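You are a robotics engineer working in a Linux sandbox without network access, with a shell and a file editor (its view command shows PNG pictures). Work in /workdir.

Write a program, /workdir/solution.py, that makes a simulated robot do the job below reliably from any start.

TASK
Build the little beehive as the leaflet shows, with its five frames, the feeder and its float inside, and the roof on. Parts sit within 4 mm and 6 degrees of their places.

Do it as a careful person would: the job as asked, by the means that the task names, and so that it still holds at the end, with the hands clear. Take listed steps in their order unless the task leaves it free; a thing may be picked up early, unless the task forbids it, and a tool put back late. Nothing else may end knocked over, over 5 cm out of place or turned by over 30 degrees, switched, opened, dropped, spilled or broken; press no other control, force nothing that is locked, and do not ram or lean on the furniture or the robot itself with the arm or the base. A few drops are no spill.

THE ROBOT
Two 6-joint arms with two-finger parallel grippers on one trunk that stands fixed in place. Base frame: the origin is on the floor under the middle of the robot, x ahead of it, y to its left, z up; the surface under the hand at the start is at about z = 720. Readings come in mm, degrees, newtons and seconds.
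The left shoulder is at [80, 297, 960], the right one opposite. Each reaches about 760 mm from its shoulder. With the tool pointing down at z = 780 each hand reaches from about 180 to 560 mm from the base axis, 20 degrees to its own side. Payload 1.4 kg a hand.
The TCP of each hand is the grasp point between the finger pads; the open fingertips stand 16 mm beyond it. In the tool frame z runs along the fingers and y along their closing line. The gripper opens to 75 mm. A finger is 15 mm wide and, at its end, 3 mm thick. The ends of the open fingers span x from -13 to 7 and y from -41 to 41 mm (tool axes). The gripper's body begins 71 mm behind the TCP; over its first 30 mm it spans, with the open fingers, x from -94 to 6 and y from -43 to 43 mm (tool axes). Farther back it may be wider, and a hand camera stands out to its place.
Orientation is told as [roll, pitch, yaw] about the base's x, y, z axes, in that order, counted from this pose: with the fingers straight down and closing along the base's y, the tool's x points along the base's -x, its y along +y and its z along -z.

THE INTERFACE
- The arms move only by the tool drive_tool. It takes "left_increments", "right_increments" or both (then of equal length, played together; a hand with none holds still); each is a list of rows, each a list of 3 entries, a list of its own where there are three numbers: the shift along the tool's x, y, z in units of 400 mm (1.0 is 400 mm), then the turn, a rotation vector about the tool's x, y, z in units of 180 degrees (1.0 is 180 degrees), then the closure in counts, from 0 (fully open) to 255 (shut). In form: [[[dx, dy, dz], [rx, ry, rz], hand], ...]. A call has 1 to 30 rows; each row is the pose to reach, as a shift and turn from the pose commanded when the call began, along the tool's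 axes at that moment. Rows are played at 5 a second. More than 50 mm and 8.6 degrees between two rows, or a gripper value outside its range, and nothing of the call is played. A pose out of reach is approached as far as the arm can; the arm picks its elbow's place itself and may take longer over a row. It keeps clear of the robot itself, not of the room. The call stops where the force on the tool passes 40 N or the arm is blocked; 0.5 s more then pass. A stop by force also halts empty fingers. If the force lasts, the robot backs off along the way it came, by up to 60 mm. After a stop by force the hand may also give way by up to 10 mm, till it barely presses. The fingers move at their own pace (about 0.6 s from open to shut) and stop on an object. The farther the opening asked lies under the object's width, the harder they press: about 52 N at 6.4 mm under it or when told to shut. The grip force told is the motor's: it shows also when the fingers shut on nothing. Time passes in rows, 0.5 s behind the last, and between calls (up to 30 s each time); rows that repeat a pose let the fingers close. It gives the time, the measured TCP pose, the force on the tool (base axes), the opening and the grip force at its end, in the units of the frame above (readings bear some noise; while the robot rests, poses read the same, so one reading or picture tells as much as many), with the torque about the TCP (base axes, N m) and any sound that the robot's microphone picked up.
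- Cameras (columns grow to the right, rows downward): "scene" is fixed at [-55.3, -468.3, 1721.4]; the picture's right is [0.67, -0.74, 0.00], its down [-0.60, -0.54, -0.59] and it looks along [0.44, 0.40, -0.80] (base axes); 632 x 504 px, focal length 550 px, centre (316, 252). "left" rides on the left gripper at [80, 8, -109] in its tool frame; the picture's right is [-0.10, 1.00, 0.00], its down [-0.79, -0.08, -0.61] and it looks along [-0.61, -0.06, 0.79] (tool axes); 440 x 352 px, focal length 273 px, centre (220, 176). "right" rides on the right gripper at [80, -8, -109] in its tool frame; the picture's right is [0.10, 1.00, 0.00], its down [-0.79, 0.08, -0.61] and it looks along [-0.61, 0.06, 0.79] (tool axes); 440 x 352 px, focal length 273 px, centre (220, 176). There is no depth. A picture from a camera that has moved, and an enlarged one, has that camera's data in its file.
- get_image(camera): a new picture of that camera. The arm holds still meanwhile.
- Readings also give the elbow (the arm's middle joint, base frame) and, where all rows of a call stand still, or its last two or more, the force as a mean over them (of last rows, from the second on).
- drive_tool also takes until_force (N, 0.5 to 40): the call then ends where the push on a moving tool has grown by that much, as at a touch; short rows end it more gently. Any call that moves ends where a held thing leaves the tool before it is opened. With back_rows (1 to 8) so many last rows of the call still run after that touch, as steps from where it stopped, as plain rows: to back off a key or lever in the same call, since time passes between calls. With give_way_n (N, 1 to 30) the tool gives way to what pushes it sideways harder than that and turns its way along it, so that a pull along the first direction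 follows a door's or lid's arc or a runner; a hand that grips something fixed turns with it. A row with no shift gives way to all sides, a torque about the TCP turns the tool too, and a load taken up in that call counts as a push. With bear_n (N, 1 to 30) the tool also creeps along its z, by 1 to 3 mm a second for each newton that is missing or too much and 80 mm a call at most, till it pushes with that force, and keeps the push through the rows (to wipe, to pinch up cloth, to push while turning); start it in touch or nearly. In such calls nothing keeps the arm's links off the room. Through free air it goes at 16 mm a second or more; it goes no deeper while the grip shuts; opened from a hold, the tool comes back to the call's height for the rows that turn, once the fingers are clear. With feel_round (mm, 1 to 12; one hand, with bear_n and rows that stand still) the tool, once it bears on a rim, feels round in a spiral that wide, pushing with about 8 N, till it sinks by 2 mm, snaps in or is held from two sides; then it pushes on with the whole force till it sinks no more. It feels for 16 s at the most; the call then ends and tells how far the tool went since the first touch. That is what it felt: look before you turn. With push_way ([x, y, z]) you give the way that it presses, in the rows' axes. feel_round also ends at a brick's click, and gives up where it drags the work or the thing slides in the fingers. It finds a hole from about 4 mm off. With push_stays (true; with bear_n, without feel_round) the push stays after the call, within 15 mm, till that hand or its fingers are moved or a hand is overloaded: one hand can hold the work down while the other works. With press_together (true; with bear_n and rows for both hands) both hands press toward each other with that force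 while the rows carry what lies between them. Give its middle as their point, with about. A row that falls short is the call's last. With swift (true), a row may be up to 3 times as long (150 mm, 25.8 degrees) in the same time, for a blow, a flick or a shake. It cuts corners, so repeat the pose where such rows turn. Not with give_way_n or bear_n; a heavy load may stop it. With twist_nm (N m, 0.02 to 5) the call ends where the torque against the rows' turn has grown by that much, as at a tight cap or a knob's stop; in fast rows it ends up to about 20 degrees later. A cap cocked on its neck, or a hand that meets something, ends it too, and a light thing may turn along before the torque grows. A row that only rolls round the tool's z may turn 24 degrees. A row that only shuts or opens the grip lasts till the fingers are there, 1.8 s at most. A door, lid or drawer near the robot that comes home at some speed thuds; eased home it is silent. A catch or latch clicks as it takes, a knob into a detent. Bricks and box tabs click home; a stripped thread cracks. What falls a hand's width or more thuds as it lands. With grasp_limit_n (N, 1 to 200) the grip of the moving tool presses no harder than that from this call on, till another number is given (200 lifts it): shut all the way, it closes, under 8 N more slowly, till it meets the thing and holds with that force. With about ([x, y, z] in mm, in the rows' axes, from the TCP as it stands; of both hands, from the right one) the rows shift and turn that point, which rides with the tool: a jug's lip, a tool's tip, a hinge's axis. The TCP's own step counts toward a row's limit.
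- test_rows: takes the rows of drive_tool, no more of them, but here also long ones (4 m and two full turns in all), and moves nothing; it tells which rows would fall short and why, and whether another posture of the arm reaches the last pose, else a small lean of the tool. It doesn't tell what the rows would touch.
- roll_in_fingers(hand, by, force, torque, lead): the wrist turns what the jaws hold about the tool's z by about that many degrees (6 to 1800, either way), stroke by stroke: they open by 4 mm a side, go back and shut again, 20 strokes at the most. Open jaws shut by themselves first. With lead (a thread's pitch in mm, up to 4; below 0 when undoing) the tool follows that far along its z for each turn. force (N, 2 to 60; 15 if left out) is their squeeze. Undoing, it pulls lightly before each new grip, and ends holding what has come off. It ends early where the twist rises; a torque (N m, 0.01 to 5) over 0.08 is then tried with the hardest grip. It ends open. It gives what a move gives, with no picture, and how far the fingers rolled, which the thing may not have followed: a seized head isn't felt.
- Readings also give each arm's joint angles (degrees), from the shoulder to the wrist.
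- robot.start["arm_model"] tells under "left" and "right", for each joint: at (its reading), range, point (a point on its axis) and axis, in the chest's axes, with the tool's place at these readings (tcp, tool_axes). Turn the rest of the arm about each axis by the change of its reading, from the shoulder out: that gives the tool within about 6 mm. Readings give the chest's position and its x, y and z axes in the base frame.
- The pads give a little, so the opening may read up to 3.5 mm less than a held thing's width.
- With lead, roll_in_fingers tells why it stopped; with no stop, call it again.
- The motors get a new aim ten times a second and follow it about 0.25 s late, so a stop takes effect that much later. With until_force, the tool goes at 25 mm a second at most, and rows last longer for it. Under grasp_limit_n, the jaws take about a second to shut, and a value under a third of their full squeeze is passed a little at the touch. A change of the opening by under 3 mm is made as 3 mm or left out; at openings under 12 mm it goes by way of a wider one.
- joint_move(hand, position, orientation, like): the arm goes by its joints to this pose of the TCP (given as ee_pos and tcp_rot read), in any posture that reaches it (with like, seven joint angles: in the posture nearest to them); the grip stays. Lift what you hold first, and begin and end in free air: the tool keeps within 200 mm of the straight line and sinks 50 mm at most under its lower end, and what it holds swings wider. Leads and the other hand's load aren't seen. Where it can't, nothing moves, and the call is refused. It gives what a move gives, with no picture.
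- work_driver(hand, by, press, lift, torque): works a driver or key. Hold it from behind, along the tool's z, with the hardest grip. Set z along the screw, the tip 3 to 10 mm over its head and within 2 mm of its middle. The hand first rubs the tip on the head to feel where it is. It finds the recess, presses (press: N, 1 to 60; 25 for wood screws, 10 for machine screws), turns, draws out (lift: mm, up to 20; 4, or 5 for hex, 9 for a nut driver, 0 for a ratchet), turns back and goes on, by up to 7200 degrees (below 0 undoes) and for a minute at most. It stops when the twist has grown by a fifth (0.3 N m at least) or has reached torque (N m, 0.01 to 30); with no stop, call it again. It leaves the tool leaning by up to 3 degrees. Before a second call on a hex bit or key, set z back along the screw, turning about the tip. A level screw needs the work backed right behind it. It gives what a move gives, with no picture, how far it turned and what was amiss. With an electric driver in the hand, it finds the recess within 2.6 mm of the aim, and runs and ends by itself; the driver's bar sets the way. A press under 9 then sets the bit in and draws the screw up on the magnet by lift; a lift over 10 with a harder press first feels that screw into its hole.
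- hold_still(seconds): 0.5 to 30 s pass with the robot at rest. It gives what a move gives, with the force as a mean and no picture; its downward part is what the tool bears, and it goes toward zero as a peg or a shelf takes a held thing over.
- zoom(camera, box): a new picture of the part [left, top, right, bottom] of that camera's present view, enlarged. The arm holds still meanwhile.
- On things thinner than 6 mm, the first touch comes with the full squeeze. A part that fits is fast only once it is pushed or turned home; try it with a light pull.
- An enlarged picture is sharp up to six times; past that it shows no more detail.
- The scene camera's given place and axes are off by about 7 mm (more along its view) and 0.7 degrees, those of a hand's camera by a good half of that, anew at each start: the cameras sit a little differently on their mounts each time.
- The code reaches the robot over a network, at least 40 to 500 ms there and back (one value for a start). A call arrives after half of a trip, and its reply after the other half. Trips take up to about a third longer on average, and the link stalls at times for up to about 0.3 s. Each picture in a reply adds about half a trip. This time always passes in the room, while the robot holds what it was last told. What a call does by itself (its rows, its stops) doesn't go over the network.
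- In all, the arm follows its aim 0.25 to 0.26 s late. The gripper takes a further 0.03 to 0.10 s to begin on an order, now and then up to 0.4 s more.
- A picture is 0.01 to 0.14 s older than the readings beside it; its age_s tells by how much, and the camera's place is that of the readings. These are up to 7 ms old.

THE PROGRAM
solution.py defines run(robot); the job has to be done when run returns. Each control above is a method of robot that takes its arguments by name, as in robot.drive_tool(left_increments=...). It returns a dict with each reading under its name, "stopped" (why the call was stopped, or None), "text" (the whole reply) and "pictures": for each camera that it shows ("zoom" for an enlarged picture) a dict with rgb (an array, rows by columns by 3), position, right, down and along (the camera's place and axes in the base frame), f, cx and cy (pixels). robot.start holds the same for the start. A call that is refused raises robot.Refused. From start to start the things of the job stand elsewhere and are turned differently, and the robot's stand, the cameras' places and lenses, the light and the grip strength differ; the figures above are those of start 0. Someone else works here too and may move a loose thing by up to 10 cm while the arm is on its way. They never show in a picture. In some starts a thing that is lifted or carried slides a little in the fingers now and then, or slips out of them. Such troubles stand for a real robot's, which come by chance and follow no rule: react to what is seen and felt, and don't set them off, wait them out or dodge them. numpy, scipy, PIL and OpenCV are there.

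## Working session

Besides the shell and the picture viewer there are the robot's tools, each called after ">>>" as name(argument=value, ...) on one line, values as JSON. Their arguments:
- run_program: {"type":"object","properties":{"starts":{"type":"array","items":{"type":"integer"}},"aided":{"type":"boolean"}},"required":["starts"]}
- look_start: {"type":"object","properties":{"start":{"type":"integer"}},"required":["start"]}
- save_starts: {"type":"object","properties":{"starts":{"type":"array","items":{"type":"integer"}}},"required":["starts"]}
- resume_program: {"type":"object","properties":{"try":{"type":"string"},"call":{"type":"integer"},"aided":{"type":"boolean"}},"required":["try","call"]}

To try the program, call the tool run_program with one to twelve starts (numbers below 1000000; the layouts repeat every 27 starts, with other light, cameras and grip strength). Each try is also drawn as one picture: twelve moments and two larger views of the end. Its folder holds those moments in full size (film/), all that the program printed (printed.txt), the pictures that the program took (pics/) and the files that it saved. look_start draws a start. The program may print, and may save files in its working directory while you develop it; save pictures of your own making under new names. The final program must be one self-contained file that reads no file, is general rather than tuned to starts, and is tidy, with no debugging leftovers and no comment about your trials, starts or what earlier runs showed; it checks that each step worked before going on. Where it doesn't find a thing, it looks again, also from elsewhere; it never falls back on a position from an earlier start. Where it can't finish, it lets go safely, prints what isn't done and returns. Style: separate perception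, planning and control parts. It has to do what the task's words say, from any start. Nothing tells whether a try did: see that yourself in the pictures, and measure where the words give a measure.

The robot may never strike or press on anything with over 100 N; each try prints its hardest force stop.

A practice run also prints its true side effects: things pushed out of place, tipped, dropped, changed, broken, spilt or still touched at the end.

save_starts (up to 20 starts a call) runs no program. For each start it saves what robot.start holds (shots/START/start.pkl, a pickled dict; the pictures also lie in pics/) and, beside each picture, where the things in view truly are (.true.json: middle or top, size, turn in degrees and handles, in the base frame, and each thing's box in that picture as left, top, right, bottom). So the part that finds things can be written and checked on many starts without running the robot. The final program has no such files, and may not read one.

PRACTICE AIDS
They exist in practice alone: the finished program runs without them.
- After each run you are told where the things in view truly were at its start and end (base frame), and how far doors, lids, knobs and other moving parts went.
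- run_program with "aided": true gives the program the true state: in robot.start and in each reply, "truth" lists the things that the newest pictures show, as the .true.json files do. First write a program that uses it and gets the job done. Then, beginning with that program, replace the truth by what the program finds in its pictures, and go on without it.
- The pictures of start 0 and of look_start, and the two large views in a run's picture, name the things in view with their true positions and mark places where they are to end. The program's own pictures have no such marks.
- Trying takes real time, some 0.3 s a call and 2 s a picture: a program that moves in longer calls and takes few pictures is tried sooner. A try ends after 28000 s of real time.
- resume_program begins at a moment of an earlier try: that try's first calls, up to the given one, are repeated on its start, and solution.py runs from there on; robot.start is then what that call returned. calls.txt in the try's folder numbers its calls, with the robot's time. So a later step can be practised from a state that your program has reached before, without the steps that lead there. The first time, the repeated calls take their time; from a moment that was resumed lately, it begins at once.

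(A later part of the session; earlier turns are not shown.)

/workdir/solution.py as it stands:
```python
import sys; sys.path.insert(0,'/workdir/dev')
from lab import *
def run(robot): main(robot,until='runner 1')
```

```bash
cd /workdir; cp solution.py bak/stub_last.py; cp bak/built_064.py solution.py; wc -l solution.py; md5sum solution.py bak/built_064.py; ls; ls src dev | head -120
```

```text
3235 solution.py
4731dedde588730af51120ab348c374f  solution.py
4731dedde588730af51120ab348c374f  bak/built_064.py
bak
dev
pics
runs
shots
solution.py
src
start0
tools_montage.py
v
dev:
P.json
__pycache__
audit.py
ba.py
build.py
chk.py
chk2.py
chk3.py
cmd.py
colstat.py
cst.py
dbg.py
drop.py
endm.py
est.py
fake.py
fin.py
fine.py
fing.py
fs.py
fs2.py
fs3.py
gauge.py
geo.py
k2.py
k3.py
kfit.py
kin0.py
lab.py
lids.py
meas.py
ov.py
par.sh
pgeo.py
pk.py
plat.py
probe.py
probe2.py
probe3.py
probe4.py
raw.py
rec.py
replay.py
resc.py
room.py
scan.py
sheet.py
shove.py
show.py
sol_main.py
sub.py
sum.py
t1.py
t10.py
t11.py
t12.py
t13.py
t14.py
t15.py
t16.py
t17.py
t18.py
t19.py
t2.py
t20.py
t21.py
t22.py
t23.py
t24.py
t25.py
t26.py
t27.py
t28.py
t29.py
t3.py
t30.py
t31.py
t32.py
t33.py
t34.py
t35.py
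t36.py
t37.py
t38.py
t39.py
t4.py
t40.py
t41.py
t42.py
t43.py
t44.py
t45.py
t46.py
t47.py
t48.py
t5.py
t50.py
t51.py
t6.py
t7.py
t8.py
t9.py
tl.py
top.py
topple.py
track.py

src:
__pycache__
m1_base.py
m2_shapes.py
m3_belief.py
m4_track.py
m5_search.py
m5b_fallen.py
m6_plan.py
m7_steps.py
m8_site.py
m8b_rescue.py
```

```bash
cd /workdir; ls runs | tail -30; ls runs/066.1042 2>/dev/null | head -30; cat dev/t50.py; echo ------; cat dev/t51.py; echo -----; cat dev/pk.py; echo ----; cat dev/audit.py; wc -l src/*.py
```

```text
064_start1019
064_start1020
064_start1021
064_start1022
064_start1023
065_start1024
065_start1025
065_start1026
065_start1027
065_start1028
065_start1029
065_start1030
065_start1031
065_start1032
065_start1033
065_start1034
065_start1035
066_start1036
066_start1037
066_start1038
066_start1039
066_start1040
066_start1041
066_start1042
066_start1043
066_start1044
066_start1045
066_start1046
066_start1047
067_start1042
"replays the block step of 066.1042 from its pictures, with the calibration of 067"
from lab import *
import json
LIVE[0]=False;ROBOT[0]=type('R',(),{'n':0})
B=checkpoint('67.1042',250);b=B.belief;eyes=B.eyes;D='/workdir/runs/066_start1042/pics/'
opening={'left':11.,'right':75.}
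def data(n):
    p=glob.glob(D+'%03d_*.png'%n)[0];j=json.load(open(p[:-3]+'json'));j['rgb']=cv2.imread(p)[...,::-1].copy()
    if 'position' not in j or np.linalg.norm(np.array(j['position'])-b.cameras['scene'].pose[:3,3])<60: return 'scene',j
    return ('left' if p.endswith('left.png') else 'right'),j
def load(ns,slow=True):
    d=[data(n) for n in ns]
    for c,j in d:
        if c!='scene':
            r=camera_pose(j)@inv(b.arms[c].mount)
            if gap(r,b.arms[c].reading)[0]>.4: b.arm_moved(c,[r],opening[c],slow and gap(r,b.arms[c].reading)[0]<40,0.05)
    return [eyes.picture_from(c,j) for c,j in d]
fl,bl=B.floor,B.things['entrance block']
if __name__=='__main__':
    for n in ('float','cork'): b.lose(B.things[n])
    b.put(fl,None,on_table(411,41,-179)@shift(0,19.1,0),spread((25,25,0),(0,0,6))+eyes.LEVEL)
    B.unsettle(1.);b.lose(bl)
    opening['left']=20;P=load([325,326,327]);ims=[]
    best=None;s0=b.snapshot()
    for dx in range(-60,61,20):
        for dy in range(-40,41,20):
            b.restore(s0);fl.local=shift(dx,dy)@fl.local;f=Fit(b,P);e=f.evidence(b.family(fl))
            if best is None or e>best[0]: best=e,b.snapshot(),f
    b.restore(best[1]);f=eyes.explain(P);print('floor',fl.pose[:2,3],yaw_of(fl.pose),f.seen(b.family(fl)))
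    b.put(bl,None,on_table(250,226,-117),eyes.NUDGE+eyes.LEVEL)
    opening['left']=32
    for n in (330,333,335): f=eyes.explain(load([n]));print(n,f.seen([bl]),bl.pose[:3,3],yaw_of(bl.pose))
    b.attach(bl,b.arms['left']);held=inv(bl.local);print('held',tw(held) if 0 else held.round(2));pads=held@shift(0,0,10)
    b.loosen(bl,spread(np.array([.7,1.5,.7]),np.array([1,.7,1])),pads);opening['left']=11
    f=eyes.explain(load([338]),[bl]);L0=bl.local
    st=STEP['entrance block']
    lefts=sorted(int(os.path.basename(p)[:3]) for p in glob.glob(D+'*_left.png'));zooms=sorted(int(os.path.basename(p)[:3]) for p in glob.glob(D+'*_zoom.png'))
    for n in [n for n in lefts if 342<=n<=552]:
        P=load([n]+[z for z in zooms if z>n][:2])
        if n==342: eyes.loosen(bl,.25);eyes.loosen(fl,.25)
        f=eyes.explain(P,[bl,fl])
        E=fl.pose@st.entry;E=E if gap(E,bl.pose)[1]<90 else E@turn('z',180)
        t=twist_of(inv(E)@bl.pose);u=twist_of(inv(L0)@bl.local)
        print(n,'vs entry',t[:3].round(1),(t[3:]/DEG).round(1),'in hand',u[:3].round(1),(u[3:]/DEG).round(1),'block',' '.join('%.2f/%d'%f.seen([bl],k) for k in range(3)),'hive %.2f'%f.seen(b.family(fl))[0],fl.pose[:2,3].round(1),round(yaw_of(fl.pose),1))
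        if n in (342,354,358,362): ims+=[cv2.resize(overlay(f,p,2),(640,512)) for p in (P[0],P[2])]
    cv2.imwrite('/workdir/v/a.png',np.vstack([np.hstack(ims[k:k+4]) for k in (0,4)])[...,::-1])
------
from t50 import *
ims=[cv2.imread(p) for p in sorted(glob.glob('/workdir/runs/066_start1042/film/*.png'))]
for p,im in zip(sorted(glob.glob('/workdir/runs/066_start1042/film/*.png')),ims[:8]):
    h=cv2.cvtColor(im,cv2.COLOR_BGR2HSV).astype(int);m=((h[...,0]<5)|(h[...,0]>174))&(h[...,1]>150)&(h[...,2]>110)
    n,l,s,c=cv2.connectedComponentsWithStats(m.astype(np.uint8));k=1+s[1:,4].argmax() if n>1 else 0;print(p[-12:],c[k].round(1),s[k])
for n in ('float','cork'): b.lose(B.things[n])
b.put(fl,None,on_table(410.6,42.1,-178),eyes.NUDGE+eyes.LEVEL);B.unsettle(1.);b.lose(bl)
opening['left']=20;eyes.explain(load([325,326,327]));s0=b.snapshot();r0={s:(a.reading,a.opening) for s,a in b.arms.items()};ims=[]
T=on_table(256,223.3,-117.7)
for dx in (-20,-14.5,-10,-6,0,6,10,14.5,20):
    b.restore(s0)
    for s,a in b.arms.items(): a.reading,a.opening=r0[s];a.refresh()
    b.put(bl,None,T@shift(dx),spread((1,1,0),(0,0,1))+eyes.LEVEL);opening['left']=32;out=[]
    eyes.loosen(bl,.25)
    for n in (330,333,335):
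        P=load([n]);f=eyes.explain(P,[bl] if n==330 else []);out+=['%.2f/%d %.1f'%(*f.seen([bl]),(inv(T)@bl.pose)[0,3])]
        if abs(dx)==14.5 and n!=333: ims.append(overlay(f,P[0],2)[:500,200:680])
    b.attach(bl,b.arms['left']);pads=inv(bl.local)@shift(0,0,10);b.loosen(bl,spread(np.array([.7,1.5,.7]),np.array([1,.7,1])),pads);opening['left']=11
    f=eyes.explain(load([338]),[bl]);out+=['held %.2f/%d %.1f'%(*f.seen([bl]),inv(bl.local)[0,3])]
    eyes.loosen(bl,.25);f=eyes.explain(load([342,343,344]),[bl,fl]);out+=['%.2f/%d %.1f'%(*f.seen([bl]),inv(bl.local)[0,3])]
    print(dx,' | '.join(out))
cv2.imwrite('/workdir/v/a.png',np.hstack(ims)[...,::-1])
-----
"pk.py RUN.START cols width n n n ...: contact sheet of a try's own pictures"
import cv2,glob,numpy as np,sys
a=sys.argv[1].split('.');D=glob.glob('/workdir/runs/%03d_start%s'%(int(a[0]),a[1]))[0]+'/pics/';c,w=int(sys.argv[2]),int(sys.argv[3]);t=[]
for n in sys.argv[4:]:
    for p in glob.glob(D+'%03d_*.png'%int(n)):
        im=cv2.resize(cv2.imread(p),(w,int(w*.8)),interpolation=cv2.INTER_AREA);cv2.putText(im,p.split('/')[-1][:-4],(3,14),0,.5,(255,255,255),2);cv2.putText(im,p.split('/')[-1][:-4],(3,14),0,.5,(0,0,200),1);t.append(im)
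while len(t)%c: t.append(t[0]*0)
cv2.imwrite('/workdir/v/a.png',np.vstack([np.hstack(t[k:k+c]) for k in range(0,len(t),c)]))
----
"runs the built program unchanged, and prints the true offsets of all parts as last seen (aided runs); adds looks from above before the crown board"
import importlib.util,numpy as np,os
spec=importlib.util.spec_from_file_location('built',os.environ.get('BUILT','/workdir/bak/audited.py'));S=importlib.util.module_from_spec(spec);spec.loader.exec_module(S)
TRUE={'end wall':'hive end wall','back wall':'hive back wall','front wall':'hive front wall','runner':'notched runner','frame':'comb frame','feeder':'syrup feeder','float':'feeder float','cork':'feed hole cork','roof':'hive roof'}
class Logged:
    def __init__(s,robot): s.r=robot;s.n=0;s.start={k:v for k,v in robot.start.items() if k!='truth'};s.Refused=robot.Refused;s.last={};s.floor=None
    def __getattr__(s,k):
        f=getattr(s.r,k)
        def g(**a):
            s.n+=1;r=f(**a);truth=r.pop('truth',None) or []
            if k=='drive_tool': return r
            F=[u for u in truth if u['name']=='hive floor']
            if F: s.floor=F[0]
            if s.floor is None: return r
            T=S.on_table(*s.floor['centre'][:2],s.floor['yaw'])@S.shift(0,19.1,0)
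            for st in S.STEPS:
                m=S.moved(st.place,(0,0,14) if st.name=='crown board' else S.SHAPES[S.KIND[st.name]].middle)
                for u in truth:
                    if u['name']==TRUE.get(S.KIND[st.name],st.name):
                        d=S.moved(S.inv(T),u['centre'])-m
                        if np.linalg.norm(d)<14: s.last[st.name]=(s.n,d,(u['yaw']-s.floor['yaw']+45)%90-45,u['tilt'])
            return r
        return g
def audit(robot):
    r=Logged(robot);install=S.Builder.install;mark=[]
    def looked(B,step):
        if step.name=='crown board' and not mark:
            mark.append(r.n)
            for side in ('right','left'):
                B.scout.park(S.other_side(side))
                spot=B.things['feeder'].middle
                if B.scout.turn_to(side,spot,330,88):
                    r.get_image(camera=side)
                    if r.last.get('float',(0,))[0]>mark[0] and all(r.last.get(f'runner {k}',(0,))[0]>mark[0] for k in (1,2)): break
        return install(B,step)
    S.Builder.install=looked
    S.run(r)
    with open('audit.txt','w') as o:
        for st in S.STEPS:
            v=r.last.get(st.name)
            print(st.name,'|',*( ['never'] if v is None else [v[0]-(mark or [0])[0],'%.1f'%np.linalg.norm(v[1]),*('%.1f'%x for x in (*v[1],v[2],v[3]))]),file=o)
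   164 src/m1_base.py
   231 src/m2_shapes.py
   250 src/m3_belief.py
   290 src/m4_track.py
   274 src/m5_search.py
   180 src/m5b_fallen.py
   195 src/m6_plan.py
   226 src/m7_steps.py
   232 src/m8_site.py
   126 src/m8b_rescue.py
   163 src/m9_hand.py
   144 src/ma_scout.py
   322 src/mb_handle.py
   465 src/mc_build.py
  3262 total
```

```bash
cd /workdir; cat src/m3_belief.py
```

```text
from m2_shapes import *

# ======================================================================================
# Perception 1: the belief. One Kalman filter holds the poses of all things and cameras and
# the errors of both arms, so that every picture improves all of them.
# ======================================================================================


def spread(mm, degrees):
    """Standard deviations of a twist; each argument is one number or three."""
    return np.r_[np.broadcast_to(mm, 3), np.broadcast_to(degrees, 3) * DEG]


class Node:
    """A pose that is counted from a parent: another node, an arm's tool, or the base frame (None)."""

    def __init__(self, name, shape, parent, local, index):
        self.name, self.shape, self.parent, self.local, self.index = name, shape, parent, local, index
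        self.lost = self.fallen = False

    @property
    def pose(self):
        return self.local if self.parent is None else self.parent.pose @ self.local

    @property
    def middle(self):
        return moved(self.pose, self.shape.middle)

    @property
    def corners(self):
        return moved(self.pose, self.shape.corners)

    @property
    def line(self):
        """This node and the nodes that it rides on."""
        return [self] + (self.parent.line if isinstance(self.parent, Node) else [])

    def jacobian(self, size):
        J = np.zeros((6, size)) if self.parent is None else self.parent.jacobian(size)
        J[:, self.index] += adjoint(self.pose)
        return J


class ArmModel:
    """Where an arm truly is, given its reading: offsets, sag and backlash of its joints."""

    # Rows: fixed offset, sag under the hand's weight, backlash, and a rest that changes as the arm moves.
    EXPECTED = np.array([[0] * 6, [0, 0.4, 0, 1.5, 2.0, 1.0], [0, 0, 0, 0.1, 0.1, 0.05], [0] * 6])
    SPREAD = np.array([[2.0] * 6, [0, 0.8, 0.8, 1.2, 1.5, 1.5], [0, 0.05, 0.05, 0.08, 0.08, 0.08], [0.11] + [0.08] * 5])
    PAN_PLAY = 0.16
    HAND_MASS_AT = (-40, 0, -110)
    USUAL_LEVERS = np.array([0, 1.3, 1.1, 0.25, 0, 0])

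    def __init__(self, belief, side, reading, mount):
        self.side, self.name = side, side
        self.base = belief.add_node(side + " base", None, None, shift(*SHOULDER[side]), spread(5, 1.0))
        self.errors, self.index = self.EXPECTED.copy(), belief.add_states(self.SPREAD.ravel())
        self.mount = mount
        self.camera = belief.add_node(side + " camera", None, self, mount, spread(3, 0.4))
        self.reading, self.opening = reading, 75.0
        self.refresh()

    def refresh(self):
        angles = joint_angles(self.side, self.reading)
        self.levers = self._levers(angles)
        self.links = link_poses(self.base.pose, angles + (self.levers * self.errors).sum(0))
        self.pose = self.links[-1]

    def _levers(self, angles):
        """How much each kind of error counts in each joint in this posture."""
        links = link_poses(np.eye(4), angles)
        mass = moved(links[-1], self.HAND_MASS_AT)
        torque = np.array([(mass - T[:3, 3])[:2] @ T[1::-1, "xyz".index(axis)].dot(np.diag([1, -1])) for T, (_, axis) in zip(links, JOINTS)])
        return np.array([np.ones(6), torque / 300, np.tanh(torque / 3), np.ones(6)])

    def _true_angles(self, tools):
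        return joint_angles(self.side, shift(*SHOULDER[self.side]) @ inv(self.base.pose) @ np.asarray(tools))

    def command_for(self, tool):
        """The reading at which the tool truly stands at this pose."""
        angles = true = self._true_angles(tool)
        for _ in range(2):
            angles = true - (self._levers(angles) * self.errors).sum(0)
        return tool_at(self.side, angles)

    def slack(self, tools):
        """How many degrees the tightest joint has left at one true tool pose or many."""
        true = self._true_angles(tools)
        return np.minimum(slack(true - self.errors[0] - self.USUAL_LEVERS * self.errors[1]), slack(true) + 3)

    def jacobian(self, size):
        J = self.base.jacobian(size)
        axes = np.array([adjoint(T)[:, 3 + "xyz".index(axis)] for T, (_, axis) in zip(self.links, JOINTS)]).T
        J[:, self.index] += np.tile(axes, 4) * self.levers.ravel() * DEG
        return J

    def shapes(self):
        return hand_shapes(self.pose, self.opening) + [(shape, self.links[k]) for k, shape in LINKS.items()]


def camera_pose(picture):
    T = shift(*picture["position"])
    u, _, v = np.linalg.svd(np.array([picture["right"], picture["down"], picture["along"]]).T)
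    T[:3, :3] = u @ v
    return T


def tool_reading(reply, side):
    return pose_from_reading(reply[side + "_ee_pos"], reply[side + "_tcp_rot"])


class Belief:
    IN_RACK = spread((0.7, 0.3, 0.2), (0.3, 0.05, 0.1))

    def __init__(self, start):
        self.cov = np.zeros((0, 0))
        self.nodes, self.things, self.arms = [], {}, {}
        pictures = start["pictures"]
        self.cameras = {"scene": self.add_node("scene camera", None, None, camera_pose(pictures["scene"]), spread(6, 0.6))}
        for side in SIDES:
            reading = tool_reading(start, side)
            self.arms[side] = ArmModel(self, side, reading, inv(reading) @ camera_pose(pictures[side]))
            self.cameras[side] = self.arms[side].camera
        self._pin([self.cameras["scene"]] + [arm.base for arm in self.arms.values()])
        self.things["platform"] = self.add_node("platform", PLATFORM, None, np.eye(4), spread((5, 0, 0), 0))
        for name in (*RACKS, *LOOSE):
            root = self.things[name] = self.add_node(name, SHAPES[name], None, np.eye(4), np.zeros(6))
            root.lost = True
            for part, kind, _ in RACKS.get(name, ()):
                self.things[part] = self.add_node(part, SHAPES[kind], root, SLOTS[part][1], self.IN_RACK)

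    def _pin(self, nodes):
        """Pictures tell only how things stand to each other, so these nodes' mean place on the floor is taken as given."""
        D = sum((adjoint(shift(*-node.pose[:3, 3])) @ node.jacobian(len(self.cov)))[:2] for node in nodes)
        self.cov -= self.cov @ D.T @ np.linalg.solve(D @ self.cov @ D.T, D @ self.cov)

    def add_states(self, deviations):
        old = len(self.cov)
        self.cov = np.pad(self.cov, (0, len(deviations)))
        self.cov[old:, old:] = np.diag(np.square(deviations))
        return slice(old, len(self.cov))

    def add_node(self, name, shape, parent, local, deviations):
        self.nodes.append(Node(name, shape, parent, local, self.add_states(deviations)))
        return self.nodes[-1]

    def known(self):
        return [thing for thing in self.things.values() if not any(node.lost for node in thing.line)]

    def in_racks(self):
        return [thing for thing in self.known() if thing.parent and thing.parent.name in RACKS]

    def family(self, thing):
        """The thing and all that rides on it."""
        return [other for other in self.things.values() if thing in other.line]

    def put(self, thing, parent, local, deviations):
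        """Sets a thing at a new pose, forgetting what was known of it."""
        thing.parent, thing.local, thing.lost = parent, local, False
        self.cov[thing.index] = self.cov[:, thing.index] = 0
        self.loosen(thing, deviations)

    def lose(self, thing, fallen=False):
        """The thing's place is no longer known, nor, if it has fallen, which way up it lies."""
        thing.lost, thing.fallen = True, thing.fallen or fallen

    def reframe(self, thing, shape, T):
        """From now on the thing is counted as this shape, which stands so in its present axes."""
        F = np.eye(len(self.cov))
        F[thing.index, thing.index] = adjoint(inv(T))
        self.cov, thing.shape, thing.local = F @ self.cov @ F.T, shape, thing.local @ T

    def loosen(self, node, deviations, frame=np.eye(4)):
        """The node may have moved by this much along and about a frame that is given in its own axes."""
        A = adjoint(frame)
        self.cov[node.index, node.index] += A @ np.diag(np.square(deviations)) @ A.T

    def loosen_alike(self, things, deviation):
        """These things may all have made the same shift, of about this vector (base frame) either way."""
        change = np.zeros(len(self.cov))
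        for thing in things:
            change[thing.index][:3] = deviation @ thing.pose[:3, :3]
        self.cov += np.outer(change, change)

    def attach(self, thing, parent):
        """From now on the thing moves with this parent."""
        F, pose = np.eye(len(self.cov)), thing.pose
        F[thing.index] = adjoint(inv(pose)) @ self.relative(thing, parent)
        self.cov = F @ self.cov @ F.T
        thing.parent, thing.local = parent, pose if parent is None else inv(parent.pose) @ pose

    def correct(self, change):
        for node in self.nodes:
            node.local = node.local @ step(change[node.index])
        for arm in self.arms.values():
            arm.errors = arm.errors + change[arm.index].reshape(4, 6)
            arm.refresh()

    def snapshot(self):
        return (self.cov.copy(), [(node.shape, node.parent, node.local, node.lost) for node in self.nodes],
                [arm.errors.copy() for arm in self.arms.values()])

    def restore(self, snapshot):
        self.cov = snapshot[0].copy()
        for node, state in zip(self.nodes, snapshot[1]):
            node.shape, node.parent, node.local, node.lost = state
        for arm, errors in zip(self.arms.values(), snapshot[2]):
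            arm.errors = errors.copy()
            arm.refresh()

    def arm_moved(self, side, readings, opening, slow, jolt):
        """Follows an arm through these readings; jolt (degrees) is what a contact or a load may add."""
        arm = self.arms[side]
        travel = np.diff(joint_angles(side, np.array([arm.reading, *readings])), axis=0)
        keep = np.exp(-np.abs(travel).sum(0) / 15 - 0.03 * (0.5 + np.abs(travel).sum()))
        play = arm.errors[3, 0]
        for pan in travel[:, 0]:
            play = np.clip(play - pan, -arm.PAN_PLAY, arm.PAN_PLAY)
        keep[0] = 0.8 * np.exp(-np.abs(travel[:, 0]).sum() / 0.4)
        arm.errors[3] *= keep
        arm.errors[3, 0] = 0.8 * play if slow else 0.0
        rest = slice(arm.index.stop - 6, arm.index.stop)
        self.cov[rest] *= keep[:, None]
        self.cov[:, rest] *= keep
        self.cov[rest, rest] += np.diag(arm.SPREAD[3] ** 2 * (1 - keep ** 2) + jolt ** 2)
        arm.reading, arm.opening = readings[-1], opening
        arm.refresh()

    def relative(self, thing, other):
        """How the thing's pose as seen from the other node (a twist in the base frame) changes with the states."""
        return thing.jacobian(len(self.cov)) - (0 if other is None else other.jacobian(len(self.cov)))

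    def observe(self, thing, other, expected, deviations, frame=np.eye(4)):
        """The thing is known to stand so, counted from the other node; an infinite deviation says nothing."""
        known = np.isfinite(deviations)
        A = adjoint(inv(frame))[known]
        D = A @ adjoint(inv(thing.pose)) @ self.relative(thing, other)
        gain = self.cov @ D.T @ np.linalg.inv(D @ self.cov @ D.T + np.diag(deviations[known] ** 2))
        self.correct(gain @ A @ twist_of(inv(thing.pose) @ other.pose @ expected))
        self.cov -= gain @ D @ self.cov
        self.cov = (self.cov + self.cov.T) / 2

    def doubt(self, thing, other):
        """Largest standard deviation (mm) of the thing's corners as seen from the other node."""
        D = adjoint(inv(thing.pose)) @ self.relative(thing, other)
        A = np.array([adjoint(shift(*-corner))[:3] for corner in thing.shape.corners]) @ D
        return float(np.sqrt(np.einsum("cin,nm,cim->ci", A, self.cov, A, optimize=True).max()))

    def robot_shapes(self):
        return TRUNK[1:] + [part for arm in self.arms.values() for part in arm.shapes()]
```

```bash
cd /workdir; cat src/mc_build.py
```

```text
from mb_handle import *

# ======================================================================================
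# Control 4: the job
# ======================================================================================


class Builder:
    def __init__(self, robot):
        self.belief = Belief(robot.start)
        self.eyes = Eyes(robot, self.belief)
        self.hands = {side: Hand(robot, self.belief, side) for side in SIDES}
        self.scout = Scout(self.belief, self.eyes, self.hands)
        self.handler = Handler(self.belief, self.eyes, self.scout)
        self.things, self.floor = self.belief.things, self.belief.things["floor"]
        self.placed = {}  # for each part in the hive: its place, the way round that it was set in
        self.homes = {}  # for each part taken from the bench: where it stood
        self.failed = []  # the transfers that came to nothing in this step
        self.shunned = {step.name: [] for step in STEPS}

    # ---- setting a part in

    def target(self, step, pose):
        """Where a pose of the plan (hive axes) truly lies, given how the guides of this step sit in the hive."""
        if not step.guides:
            return self.floor.pose @ pose
        plans = np.array([self.placed[name] for name in step.guides])
        actual = [inv(self.floor.pose) @ self.things[name].pose @ inv(plan) for name, plan in zip(step.guides, plans)]
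        if len(actual) == 1:
            guided = actual[0] @ pose
        else:
            lugs = np.array([[pose[0, 3], plan[1, 3], pose[2, 3]] for plan in plans])
            back, front = (moved(T, lug) - lug for T, lug in zip(actual, lugs))
            skew = np.arctan2(front[0] - back[0], lugs[0, 1] - lugs[1, 1]) / DEG
            guided = shift(*(back + front) * (0.5, 0, 0.5)) @ pose @ turn("z", skew)
        return self.floor.pose @ shift(*np.clip((pose - guided)[:2, 3], -step.leeway, step.leeway)) @ guided

    def offset(self, step):
        """How far (mm, degrees) a part is from its place."""
        thing = self.things[step.name]
        if step.name not in self.placed or thing.lost or self.floor not in thing.line:
            return np.inf, np.inf
        place, middle = self.floor.pose @ self.placed[step.name], shift(*thing.shape.middle)
        if step.name == "cork":
            return gap(place @ middle, thing.pose @ middle)[0], np.arccos(min(thing.pose[2, 2], 1)) / DEG
        distance, angle = gap(place @ middle, thing.pose @ middle)
        return distance, angle - 4 * (KIND[step.name] == "runner")  # a runner that leans is righted before the frames go in

    def unsettle(self, share):
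        """The parts in the hive may have shifted by this share of their play, and the long walls with all that hangs between them."""
        parts = [self.things[name] for name in self.placed if self.floor in self.things[name].line]
        for part in parts:
            self.belief.loosen(part, share * spread(*PLAY[KIND[part.name]]))
        sliding = [part for part in parts if KIND[part.name] in ("back wall", "front wall", "frame", "feeder")]
        self.belief.loosen_alike(sliding, share * self.floor.pose[:3, 0])

    def plan(self, step):
        thing = self.things[step.name]
        spins = step.spins
        if self.floor in thing.line:
            spins = np.array([min(spins, key=lambda spin: gap(self.floor.pose @ step.entry @ spin, thing.pose)[1])])
        plan = plan_transfer(self.belief, thing, step.grips, self.floor.pose @ step.entry @ spins, np.zeros(len(spins)), step.stroke, self.failed)
        return plan, plan and spins[plan.target]

    def take(self, thing, plan, stage=None):
        """Has the other hand make way, and takes a thing as planned."""
        keep_off = room_for(plan.side, plan.way[::max(1, len(plan.way) // 8)] + plan.way[-1:], thing, plan.held)
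        self.handler.clear_for(plan.side, keep_off, stage)
        if thing.parent is None and not thing.fallen:
            self.homes[thing] = thing.pose
        self.failed.append(plan)
        try:
            self.handler.take(self.hands[plan.side], thing, plan)
        except Missed:
            self.look_again(self.hands[plan.side], thing)
            raise
        thing.fallen = False
        if stage is not None and self.handler.watcher is None:
            self.handler.clear_for(plan.side, keep_off, stage)

    def right_block(self, hand):
        """Pushes the top of the leaning block toward the wall with the shut fingertips, so that it drops home."""
        tips = inv(self.floor.pose) @ hand.pose @ shift(0, 0, 16)

        def at(y, z):
            return self.floor.pose @ shift(-tips[0, 3], y - tips[1, 3], z - tips[2, 3]) @ tips @ shift(0, 0, -16)

        hand.grip(0)
        hand.move((at(-115, 62), hand.SLOW))
        hand.learn(0.7)
        hand.move((at(-115, 60), hand.SLOW), (at(-113, 42), hand.SLOW), (at(-99, 42), hand.CREEP), (at(-108, 44), hand.CREEP),
                  (at(-112, 85), hand.SLOW), jolt=0.1)

    def lean(self, step, cameras, in_doubt):
        """How far (degrees) pictures show a runner leaning away from its wall; mostly not at all, or as far as its slot lets it."""
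        runner = self.things[step.name]
        upright = inv(runner.parent.pose) @ self.target(step, self.placed[step.name])
        upright[0, 3] = runner.local[0, 3]
        leaning = upright @ turn("x", 5.5 * np.sign(step.place[1, 3] * self.placed[step.name][1, 1]))
        guesses = [(runner.parent, pose, spread(*PLAY["runner"])) for pose in (upright, leaning)[::-1 if in_doubt else 1]]
        self.eyes.choose([self.eyes.take(camera, surrounds(runner, 35)) for camera in cameras], runner, guesses)
        log("lean", step.name, "%.1f" % gap(upright, runner.local)[1])
        return gap(upright, runner.local)[1]

    def right_runner(self, step, laden):
        """Pushes a leaning runner upright with the shut fingertips; under frames it may lean a little."""
        runner, cameras = self.things[step.name], (*SIDES, "scene")
        for attempt in range(3):
            if self.lean(step, cameras, in_doubt=attempt == 0) < (4.4 if laden else 2.8):
                return
            options = [(cost - ease(slack), side, grip) for side, *free in grasps_at_hand(self.belief, runner, BESIDE_RUNNER)
                       for grip, slack, cost in zip(*free)]
            if not options:
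                return
            _, side, grip = min(options)
            hand, tool, cameras = self.hands[side], BESIDE_RUNNER.held[grip], (side, "scene")
            self.handler.clear_for(side, ())
            self.handler.reach(hand, runner, tool, BESIDE_RUNNER)
            pushed = self.target(step, self.placed[step.name]) @ shift(0, -np.sign(tool[1, 3]) * RUNNER_GAP, 0) @ tool
            hand.move((pushed, (1.5, 1.5)), (pushed, hand.CREEP), (lifted(runner.pose @ tool, 3), hand.CREEP), (lifted(pushed, HOVER), hand.SLOW))

    def creep(self, step):
        """How far a step's guides have crept from their places (hive axes)."""
        crept = [(inv(self.floor.pose) @ self.things[name].pose - self.placed[name])[:3, 3] for name in step.guides]
        return step.loose * np.sum(crept, axis=0) / max(len(crept), 1)

    def centre_guides(self, hand, step, berth):
        """Draws a step's guides back to their places by the held part that sits in them."""
        way = -self.creep(step) / np.linalg.norm(self.creep(step))
        for _ in range(4):
            raised = lifted(berth.entry(), 2.5) @ inv(hand.load.local)
            hand.move((shift(*self.floor.pose[:3, :3] @ (way - self.creep(step))) @ raised, hand.CREEP), jolt=0.1)
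            hand.learn(0.7)
            self.unsettle(0.7)
            self.handler.look(hand, berth, 0.1)
            log("crept", self.creep(step), tw(inv(self.floor.pose @ step.place) @ hand.load.pose))
            if way @ self.creep(step) > -0.7:
                break
        self.handler.align(hand, berth, 1, 1.2)
        self.handler.seat(hand, berth)

    def check_place(self, hand, step, released):
        """Looks whether a part has come to rest in its seat, or where it was let go (hive axes)."""
        thing, play = self.things[step.name], spread(*PLAY[KIND[step.name]])
        parent = self.things[step.guides[0]] if len(step.guides) == 1 and step.name != "roof" else self.floor
        seat = self.target(step, self.placed[step.name])
        seat = seat @ step_within(twist_of(inv(seat) @ self.floor.pose @ released), play)
        self.eyes.loosen(self.floor, 0.1)
        self.unsettle(0.4)
        self.handler.refind(hand, thing, [(parent, inv(parent.pose) @ seat, play), (self.floor, released, spread(2, 3))], step.name == "float")
        log("placed", tw(inv(self.floor.pose @ self.placed[step.name]) @ thing.pose))

    def install(self, step):
        thing = self.things[step.name]
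        plan, spin = self.plan(step)
        if plan is None:
            self.shunned[step.name].append(self.floor.pose)
            raise NoWay(f"no way to bring the {step.name} to its place")
        self.unsettle(0.4)
        log("plan", step.name, plan.side, plan.grip)
        hand = self.hands[plan.side]
        berth = Berth(self.floor, lambda: self.target(step, step.entry) @ spin, step.stroke, step.rims, step.entry is step.place)
        moments = [lifted(berth.entry(), rim) for rim, _ in step.rims[:1]] + [berth.entry()]
        self.take(thing, plan, Stage(self.belief, plan.side, thing, plan.held, moments, step.grips.width))
        self.handler.set_down(hand, berth)
        if np.abs(self.creep(step)).max() > 1.4:
            self.centre_guides(hand, step, berth)
        if KIND[step.name] == "runner":
            self.handler.let_go(hand, self.floor, 11, shift(*-4.5 * np.sign(step.place[1, 3]) * self.floor.pose[:3, 1]))
        else:
            self.handler.let_go(hand, self.floor, 5 if step.name in ("entrance block", "float") else 10)
        self.placed[step.name], released = step.place @ spin, thing.local
        if step.name != "entrance block":
            return self.check_place(hand, step, released)
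        for _ in range(3):
            self.right_block(hand)
            self.check_place(hand, step, released)
            if not 4 < self.offset(step)[1] < 35:
                return

    # ---- making room

    def is_easy(self, step, slack=6):
        plan = self.plan(step)[0]
        return plan is not None and self.belief.arms[plan.side].slack(np.array(plan.way[-2:])).min() > slack

    def would_be_easy(self, step, spot, site):
        """Whether a step would be easy with its part lying near this spot and the hive at this site."""
        thing, results = self.things[step.name], []
        before = thing.local, self.floor.local
        for error in (-4, 4):
            thing.local, self.floor.local = spot @ shift(0, error), site
            results.append(all(results) and self.is_easy(step))
        thing.local, self.floor.local = before
        return all(results)

    def set_aside(self, step, path):
        """Takes a part out of the hive's path, if possible to a spot from which its step will be easy."""
        thing = self.things[step.name]
        spots, costs, handy = spots_aside(self.belief, step, path)
        suits = functools.cache(lambda k: handy[k] and self.would_be_easy(step, spots[k], path[-1]))
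        for grips in rough_grips(self.belief, thing):
            transfer = functools.partial(plan_transfer, self.belief, thing, grips, spots, costs, HOVER, self.failed)
            plan = transfer(suits) or transfer()
            if plan is not None:
                break
        else:
            self.shunned[step.name].append(self.floor.pose)
            raise NoWay(f"no way to set the {step.name} aside")
        log("aside", step.name, plan.side, plan.grip, spots[plan.target][:2, 3])
        self.take(thing, plan)
        self.handler.set_on_bench(self.hands[plan.side], spots[plan.target], grips.opening - grips.width)
        self.failed.pop()

    def slide(self, step, path):
        """Slides the hive along a path to a step's site, with a new grip wherever the arm's reach ends."""
        while len(path) > 1:
            plan = plan_slide(self.belief, path)
            if plan is None:
                self.shunned[step.name].append(path[-1])
                raise NoWay("no way to slide the hive")
            side, handle, grips, grasp, reach = plan
            hand = self.hands[side]
            self.handler.clear_for(side, ())
            self.handler.grasp(hand, handle, inv(handle.pose) @ self.floor.pose @ grasp, grips)
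            grasp = inv(self.floor.pose) @ hand.pose
            through = hand.drag([T @ grasp for a, b in itertools.pairwise(path[:reach]) for T in between(a, b, 10, 5.5)])
            self.handler.stand(self.floor, hand.pose @ inv(grasp), 0.6)
            self.unsettle(1.0)
            hand.grip(grips.opening)
            hand.rise(HOVER)
            self.handler.sight(hand, self.floor)
            log("slid", handle.name, tw(inv(path[reach - 1]) @ self.floor.pose))
            if not through:
                raise Jammed("the hive has caught on something")
            path = path[reach - 1:]

    def prepare(self, steps):
        """Moves the hive and small parts as needed for the first of these steps and those after it."""
        if steps[0].name in LIDS and self.things[steps[0].name].fallen:  # it may lean on the hive, which has to stay
            if self.is_easy(steps[0], 0):
                return
            self.set_aside(steps[0], self.floor.pose[None])
        if steps[0].name in (STEPS[0].name, "crown board") or not self.is_easy(steps[0]):
            path, aside = Sites(self.belief, self.shunned).choose(steps)
            log("site", len(path), np.r_[path[-1][:2, 3], yaw_of(path[-1])], [a.name for a in aside])
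            for step in steps:
                if self.things[step.name] in aside:
                    self.set_aside(step, path)
            self.slide(steps[0], path)
            for slack in (6, 0):  # one hand may have to pass the part on to the other
                if steps[0].name in ROUGH_GRIPS and not self.is_easy(steps[0], slack):
                    self.set_aside(steps[0], self.floor.pose[None])

    # ---- when something goes wrong

    def look_again(self, hand, thing):
        """Doubts the place of a part that the fingers have missed."""
        hand.rise(HOVER)
        hand.learn(1.0)
        if self.floor in thing.line:
            self.check_place(hand, STEP[thing.name], inv(self.floor.pose) @ thing.pose)
        else:
            self.belief.lose(thing, fallen=thing.name in SMALL)

    def stand_up(self, thing):
        """Turns a part that has toppled back upright, a quarter turn at a time at the most."""
        for _ in range(7):
            if not isinstance(thing.shape, Toppled):
                return
            found = plan_turn(self.belief, thing, self.failed)
            if found is None:
                break
            plan, shape, T, spot = found
            log("turn", thing.name, plan.side, plan.grip, shape.bounds[1].round(), tw(spot))
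            self.take(thing, plan)
            self.belief.reframe(thing, shape, T)
            self.homes[thing], thing.fallen = spot, True
            self.handler.set_on_bench(self.hands[plan.side], spot, 22)
            self.failed.pop()
            self.scout.confirm(thing, plan.side)
            if thing.lost:
                self.scout.locate([thing])
        raise NoWay(f"no way to stand the {thing.name} up")

    def put_back(self, hand):
        """Returns the load to where it lay on the bench, or to its rack, by way of the other hand if need be."""
        thing = hand.load
        if thing.name in LOOSE:
            return self.handler.set_on_bench(hand, self.homes[thing], 14)
        slot = Slot(self.belief, thing)
        for _ in range(4):
            grasp = inv(thing.local)
            seat = slot.seat_for(hand.side, grasp, hand.opening)
            if seat is not None:
                break
            giver, hand = hand, self.hands[other_side(hand.side)]
            self.handler.hand_over(giver, hand, slot)
        else:
            raise NoWay(f"no way to put the {thing.name} back")
        berth = Berth(slot.rack, lambda: slot.rack.pose @ seat, slot.stroke, [(slot.depth, 1)])
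        moments = [berth.above(slot.depth), berth.entry()]
        way = between(hand.pose, lifted(moments[0] @ grasp, 100), 60, 30) + [pose @ grasp for pose in moments]
        self.handler.clear_for(hand.side, room_for(hand.side, way, thing, grasp), Stage(self.belief, hand.side, thing, grasp, moments, hand.opening))
        self.handler.set_down(hand, berth)
        self.handler.let_go(hand, slot.rack, 10)
        self.belief.loosen(thing, self.belief.IN_RACK)

    def trace(self, thing):
        """Searches for a large part that has fallen, and notes if it has come to rest in its place or in its slot."""
        step = STEP[thing.name]
        seats = [(self.floor, place) for place in step.place @ step.spins]
        if thing.name in SLOTS:
            slot = Slot(self.belief, thing)
            seats += [(slot.rack, seat) for seat in slot.seats]
        self.scout.trace(thing, [parent.pose @ seat for parent, seat in seats])
        for parent, seat in seats:
            if (np.array(gap(parent.pose @ seat, thing.pose)) < (4, 4)).all():
                if parent is self.floor:
                    self.placed[thing.name] = seat
                return self.belief.attach(thing, parent)

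    def rescue(self, thing):
        """Brings a part that has fallen back to its rack."""
        plan = plan_rescue(Slot(self.belief, thing), self.failed)
        if plan is None:
            raise Lost(f"no way to take up the {thing.name} as it lies")
        log("NOTE rescue", thing.name, plan.side, plan.grips.width, plan.grips.opening, tw(plan.held))
        hand = self.hands[plan.side]
        self.handler.clear_for(plan.side, ())
        self.failed.append(plan)
        try:
            self.handler.hold(hand, thing, plan)
        except Missed:
            hand.move((plan.grips.back(hand.pose, HOVER), hand.SLOW))
            self.belief.lose(thing)
            raise
        hand.move((lifted(hand.pose, 10), hand.CREEP), jolt=0.1)
        hand.rise(HOVER)
        self.eyes.explain(self.handler.pictures(hand, thing), [thing])
        log("in hand", hand.opening, tw(inv(plan.held) @ inv(thing.local)))
        for other in self.belief.in_racks():
            if other.local[2, 2] < np.cos(2 * DEG):  # it rights itself, now that it is free
                self.belief.put(other, other.parent, SLOTS[other.name][1], spread(0.7, (2, 0.1, 0.1)))
        self.put_back(hand)

    def find_dropped(self, hand):
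        """Looks for the load that has slipped out: in its place or caught above it, back in its rack, or on the bench below."""
        thing, hand.load = hand.load, None
        step = STEP[thing.name]
        self.belief.attach(thing, None)
        hand.rise(20)
        spin = min(step.spins, key=lambda spin: gap(self.floor.pose @ step.place @ spin, thing.pose)[1])
        away = np.linalg.norm((thing.pose - self.floor.pose @ step.place)[:2, 3])
        guesses = []
        if away < 130:
            self.placed[step.name] = step.place @ spin
            stops = [step.place] + [lifted(step.entry, rim) for rim, _ in step.rims or [(3, 0)]]
            guesses += [(self.floor, stop @ spin, spread(3, 3)) for stop in stops]
        if thing.name in SMALL:
            if not guesses or isinstance(thing.shape, Toppled):
                return self.belief.lose(thing, fallen=True)
            self.belief.put(thing, *guesses[0])
            return self.handler.refind(hand, thing, guesses, dark=thing.name == "float" and away < 8)
        if thing.name in SLOTS:
            rack = self.things[SLOTS[thing.name][0]]
            seat = min(Slot(self.belief, thing).seats, key=lambda seat: gap(rack.pose @ seat, thing.pose)[1])
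            guesses += [(rack, seat @ shift(0, 0, abs(tilt)) @ turn("y", tilt), spread(3, 3)) for tilt in (0, 6, -6)]
        else:
            guesses += [(None, on_table(*thing.pose[:2, 3], yaw_of(thing.pose)), self.eyes.NUDGE + spread((0, 0, 2), (2, 2, 0)))]
        before = self.belief.snapshot()
        self.belief.put(thing, *guesses[0])
        if not self.eyes.choose(self.handler.pictures(hand, thing, thorough=True), thing, guesses, 0.68)[0]:
            self.belief.restore(before)
            self.belief.lose(thing)
        thing.fallen = thing.name in LIDS and thing.parent is None
        log("NOTE refound", thing.name, thing.lost, thing.parent and thing.parent.name, tw(thing.local))

    def recover(self):
        """Leaves both hands empty and clear, and every part found and upright."""
        for hand in self.hands.values():
            if hand.load is None and hand.pose[2, 3] < TABLE + POST_TOP + 20:
                if hand.closure == 255 and hand.opening > 2:
                    hand.grip(hand.opening + 10)
                hand.rise(HOVER)
                hand.learn(1.0)
            if hand.load is not None and not hand.has_dropped:
                with contextlib.suppress(Dropped):
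                    self.put_back(hand)
            if hand.load is not None:
                self.find_dropped(hand)
        for lid in map(self.things.get, LIDS):
            if lid.lost and lid.fallen:
                with contextlib.suppress(Lost):
                    self.trace(lid)
        missing = [self.things[name] for name in LOOSE if self.things[name].lost]
        if missing:
            self.scout.locate(missing)
        for thing in map(self.things.get, SLOTS):
            if thing.lost:
                self.trace(thing)
            if thing.parent is None:
                self.rescue(thing)
        for name in SMALL:
            self.stand_up(self.things[name])

    # ---- the steps in their order

    def do(self, step):
        """Sets a part in, again and again if need be, till it is seen to sit in its place."""
        self.failed, troubled = [], False
        for attempt in range(9):
            try:
                if troubled or self.things[step.name].lost:
                    self.recover()
                troubled, (distance, angle) = False, self.offset(step)
                if distance < (step.within if attempt < 3 else 3.8) and angle < 4.8:
                    return
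                if attempt == 8 or (distance < 6 and self.plan(step)[0] is None):
                    break
                if self.floor not in self.things[step.name].line:
                    self.prepare([later for later in STEPS[STEPS.index(step):] if self.floor not in self.things[later.name].line])
                if KIND[step.name] == "frame":
                    for name in step.guides:
                        self.right_runner(STEP[name], laden="frame 1" in self.placed)
                self.install(step)
                self.failed.clear()
            except Lost:
                raise
            except Trouble as trouble:
                print(trouble)
                if isinstance(trouble, (Moved, Dropped, Blocked)):
                    del self.failed[-1:]
                self.scout.elbow_room += 20 * isinstance(trouble, Blocked)
                troubled = True
        distance, angle = self.offset(step)
        if distance > 6 or angle > 9:
            raise Trouble(f"the {step.name} isn't in its place")
        print(f"the {step.name} stays {distance:.1f} mm and {angle:.1f} degrees from its place")

    def build(self):
        self.scout.survey()
        for step in ORDER:
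            self.do(step)

    def leave(self):
        """Leaves both hands empty and clear of the work, as far as that can be done."""
        for side, hand in self.hands.items():
            try:
                if hand.load is not None:
                    self.handler.lay_down(hand)
                hand.rise(HOVER)
                self.scout.park(side)
            except Trouble as trouble:
                print(trouble)


def run(robot):
    builder = Builder(robot)
    try:
        builder.build()
        print("the hive is built; mm from their places:", ", ".join(f"{step.name}: {builder.offset(step)[0]:.1f}" for step in STEPS))
    except (Trouble, robot.Refused, np.linalg.LinAlgError) as trouble:
        print(f"giving up, {trouble}; not done:", ", ".join(step.name for step in STEPS if builder.offset(step)[0] > 4))
    builder.leave()
```

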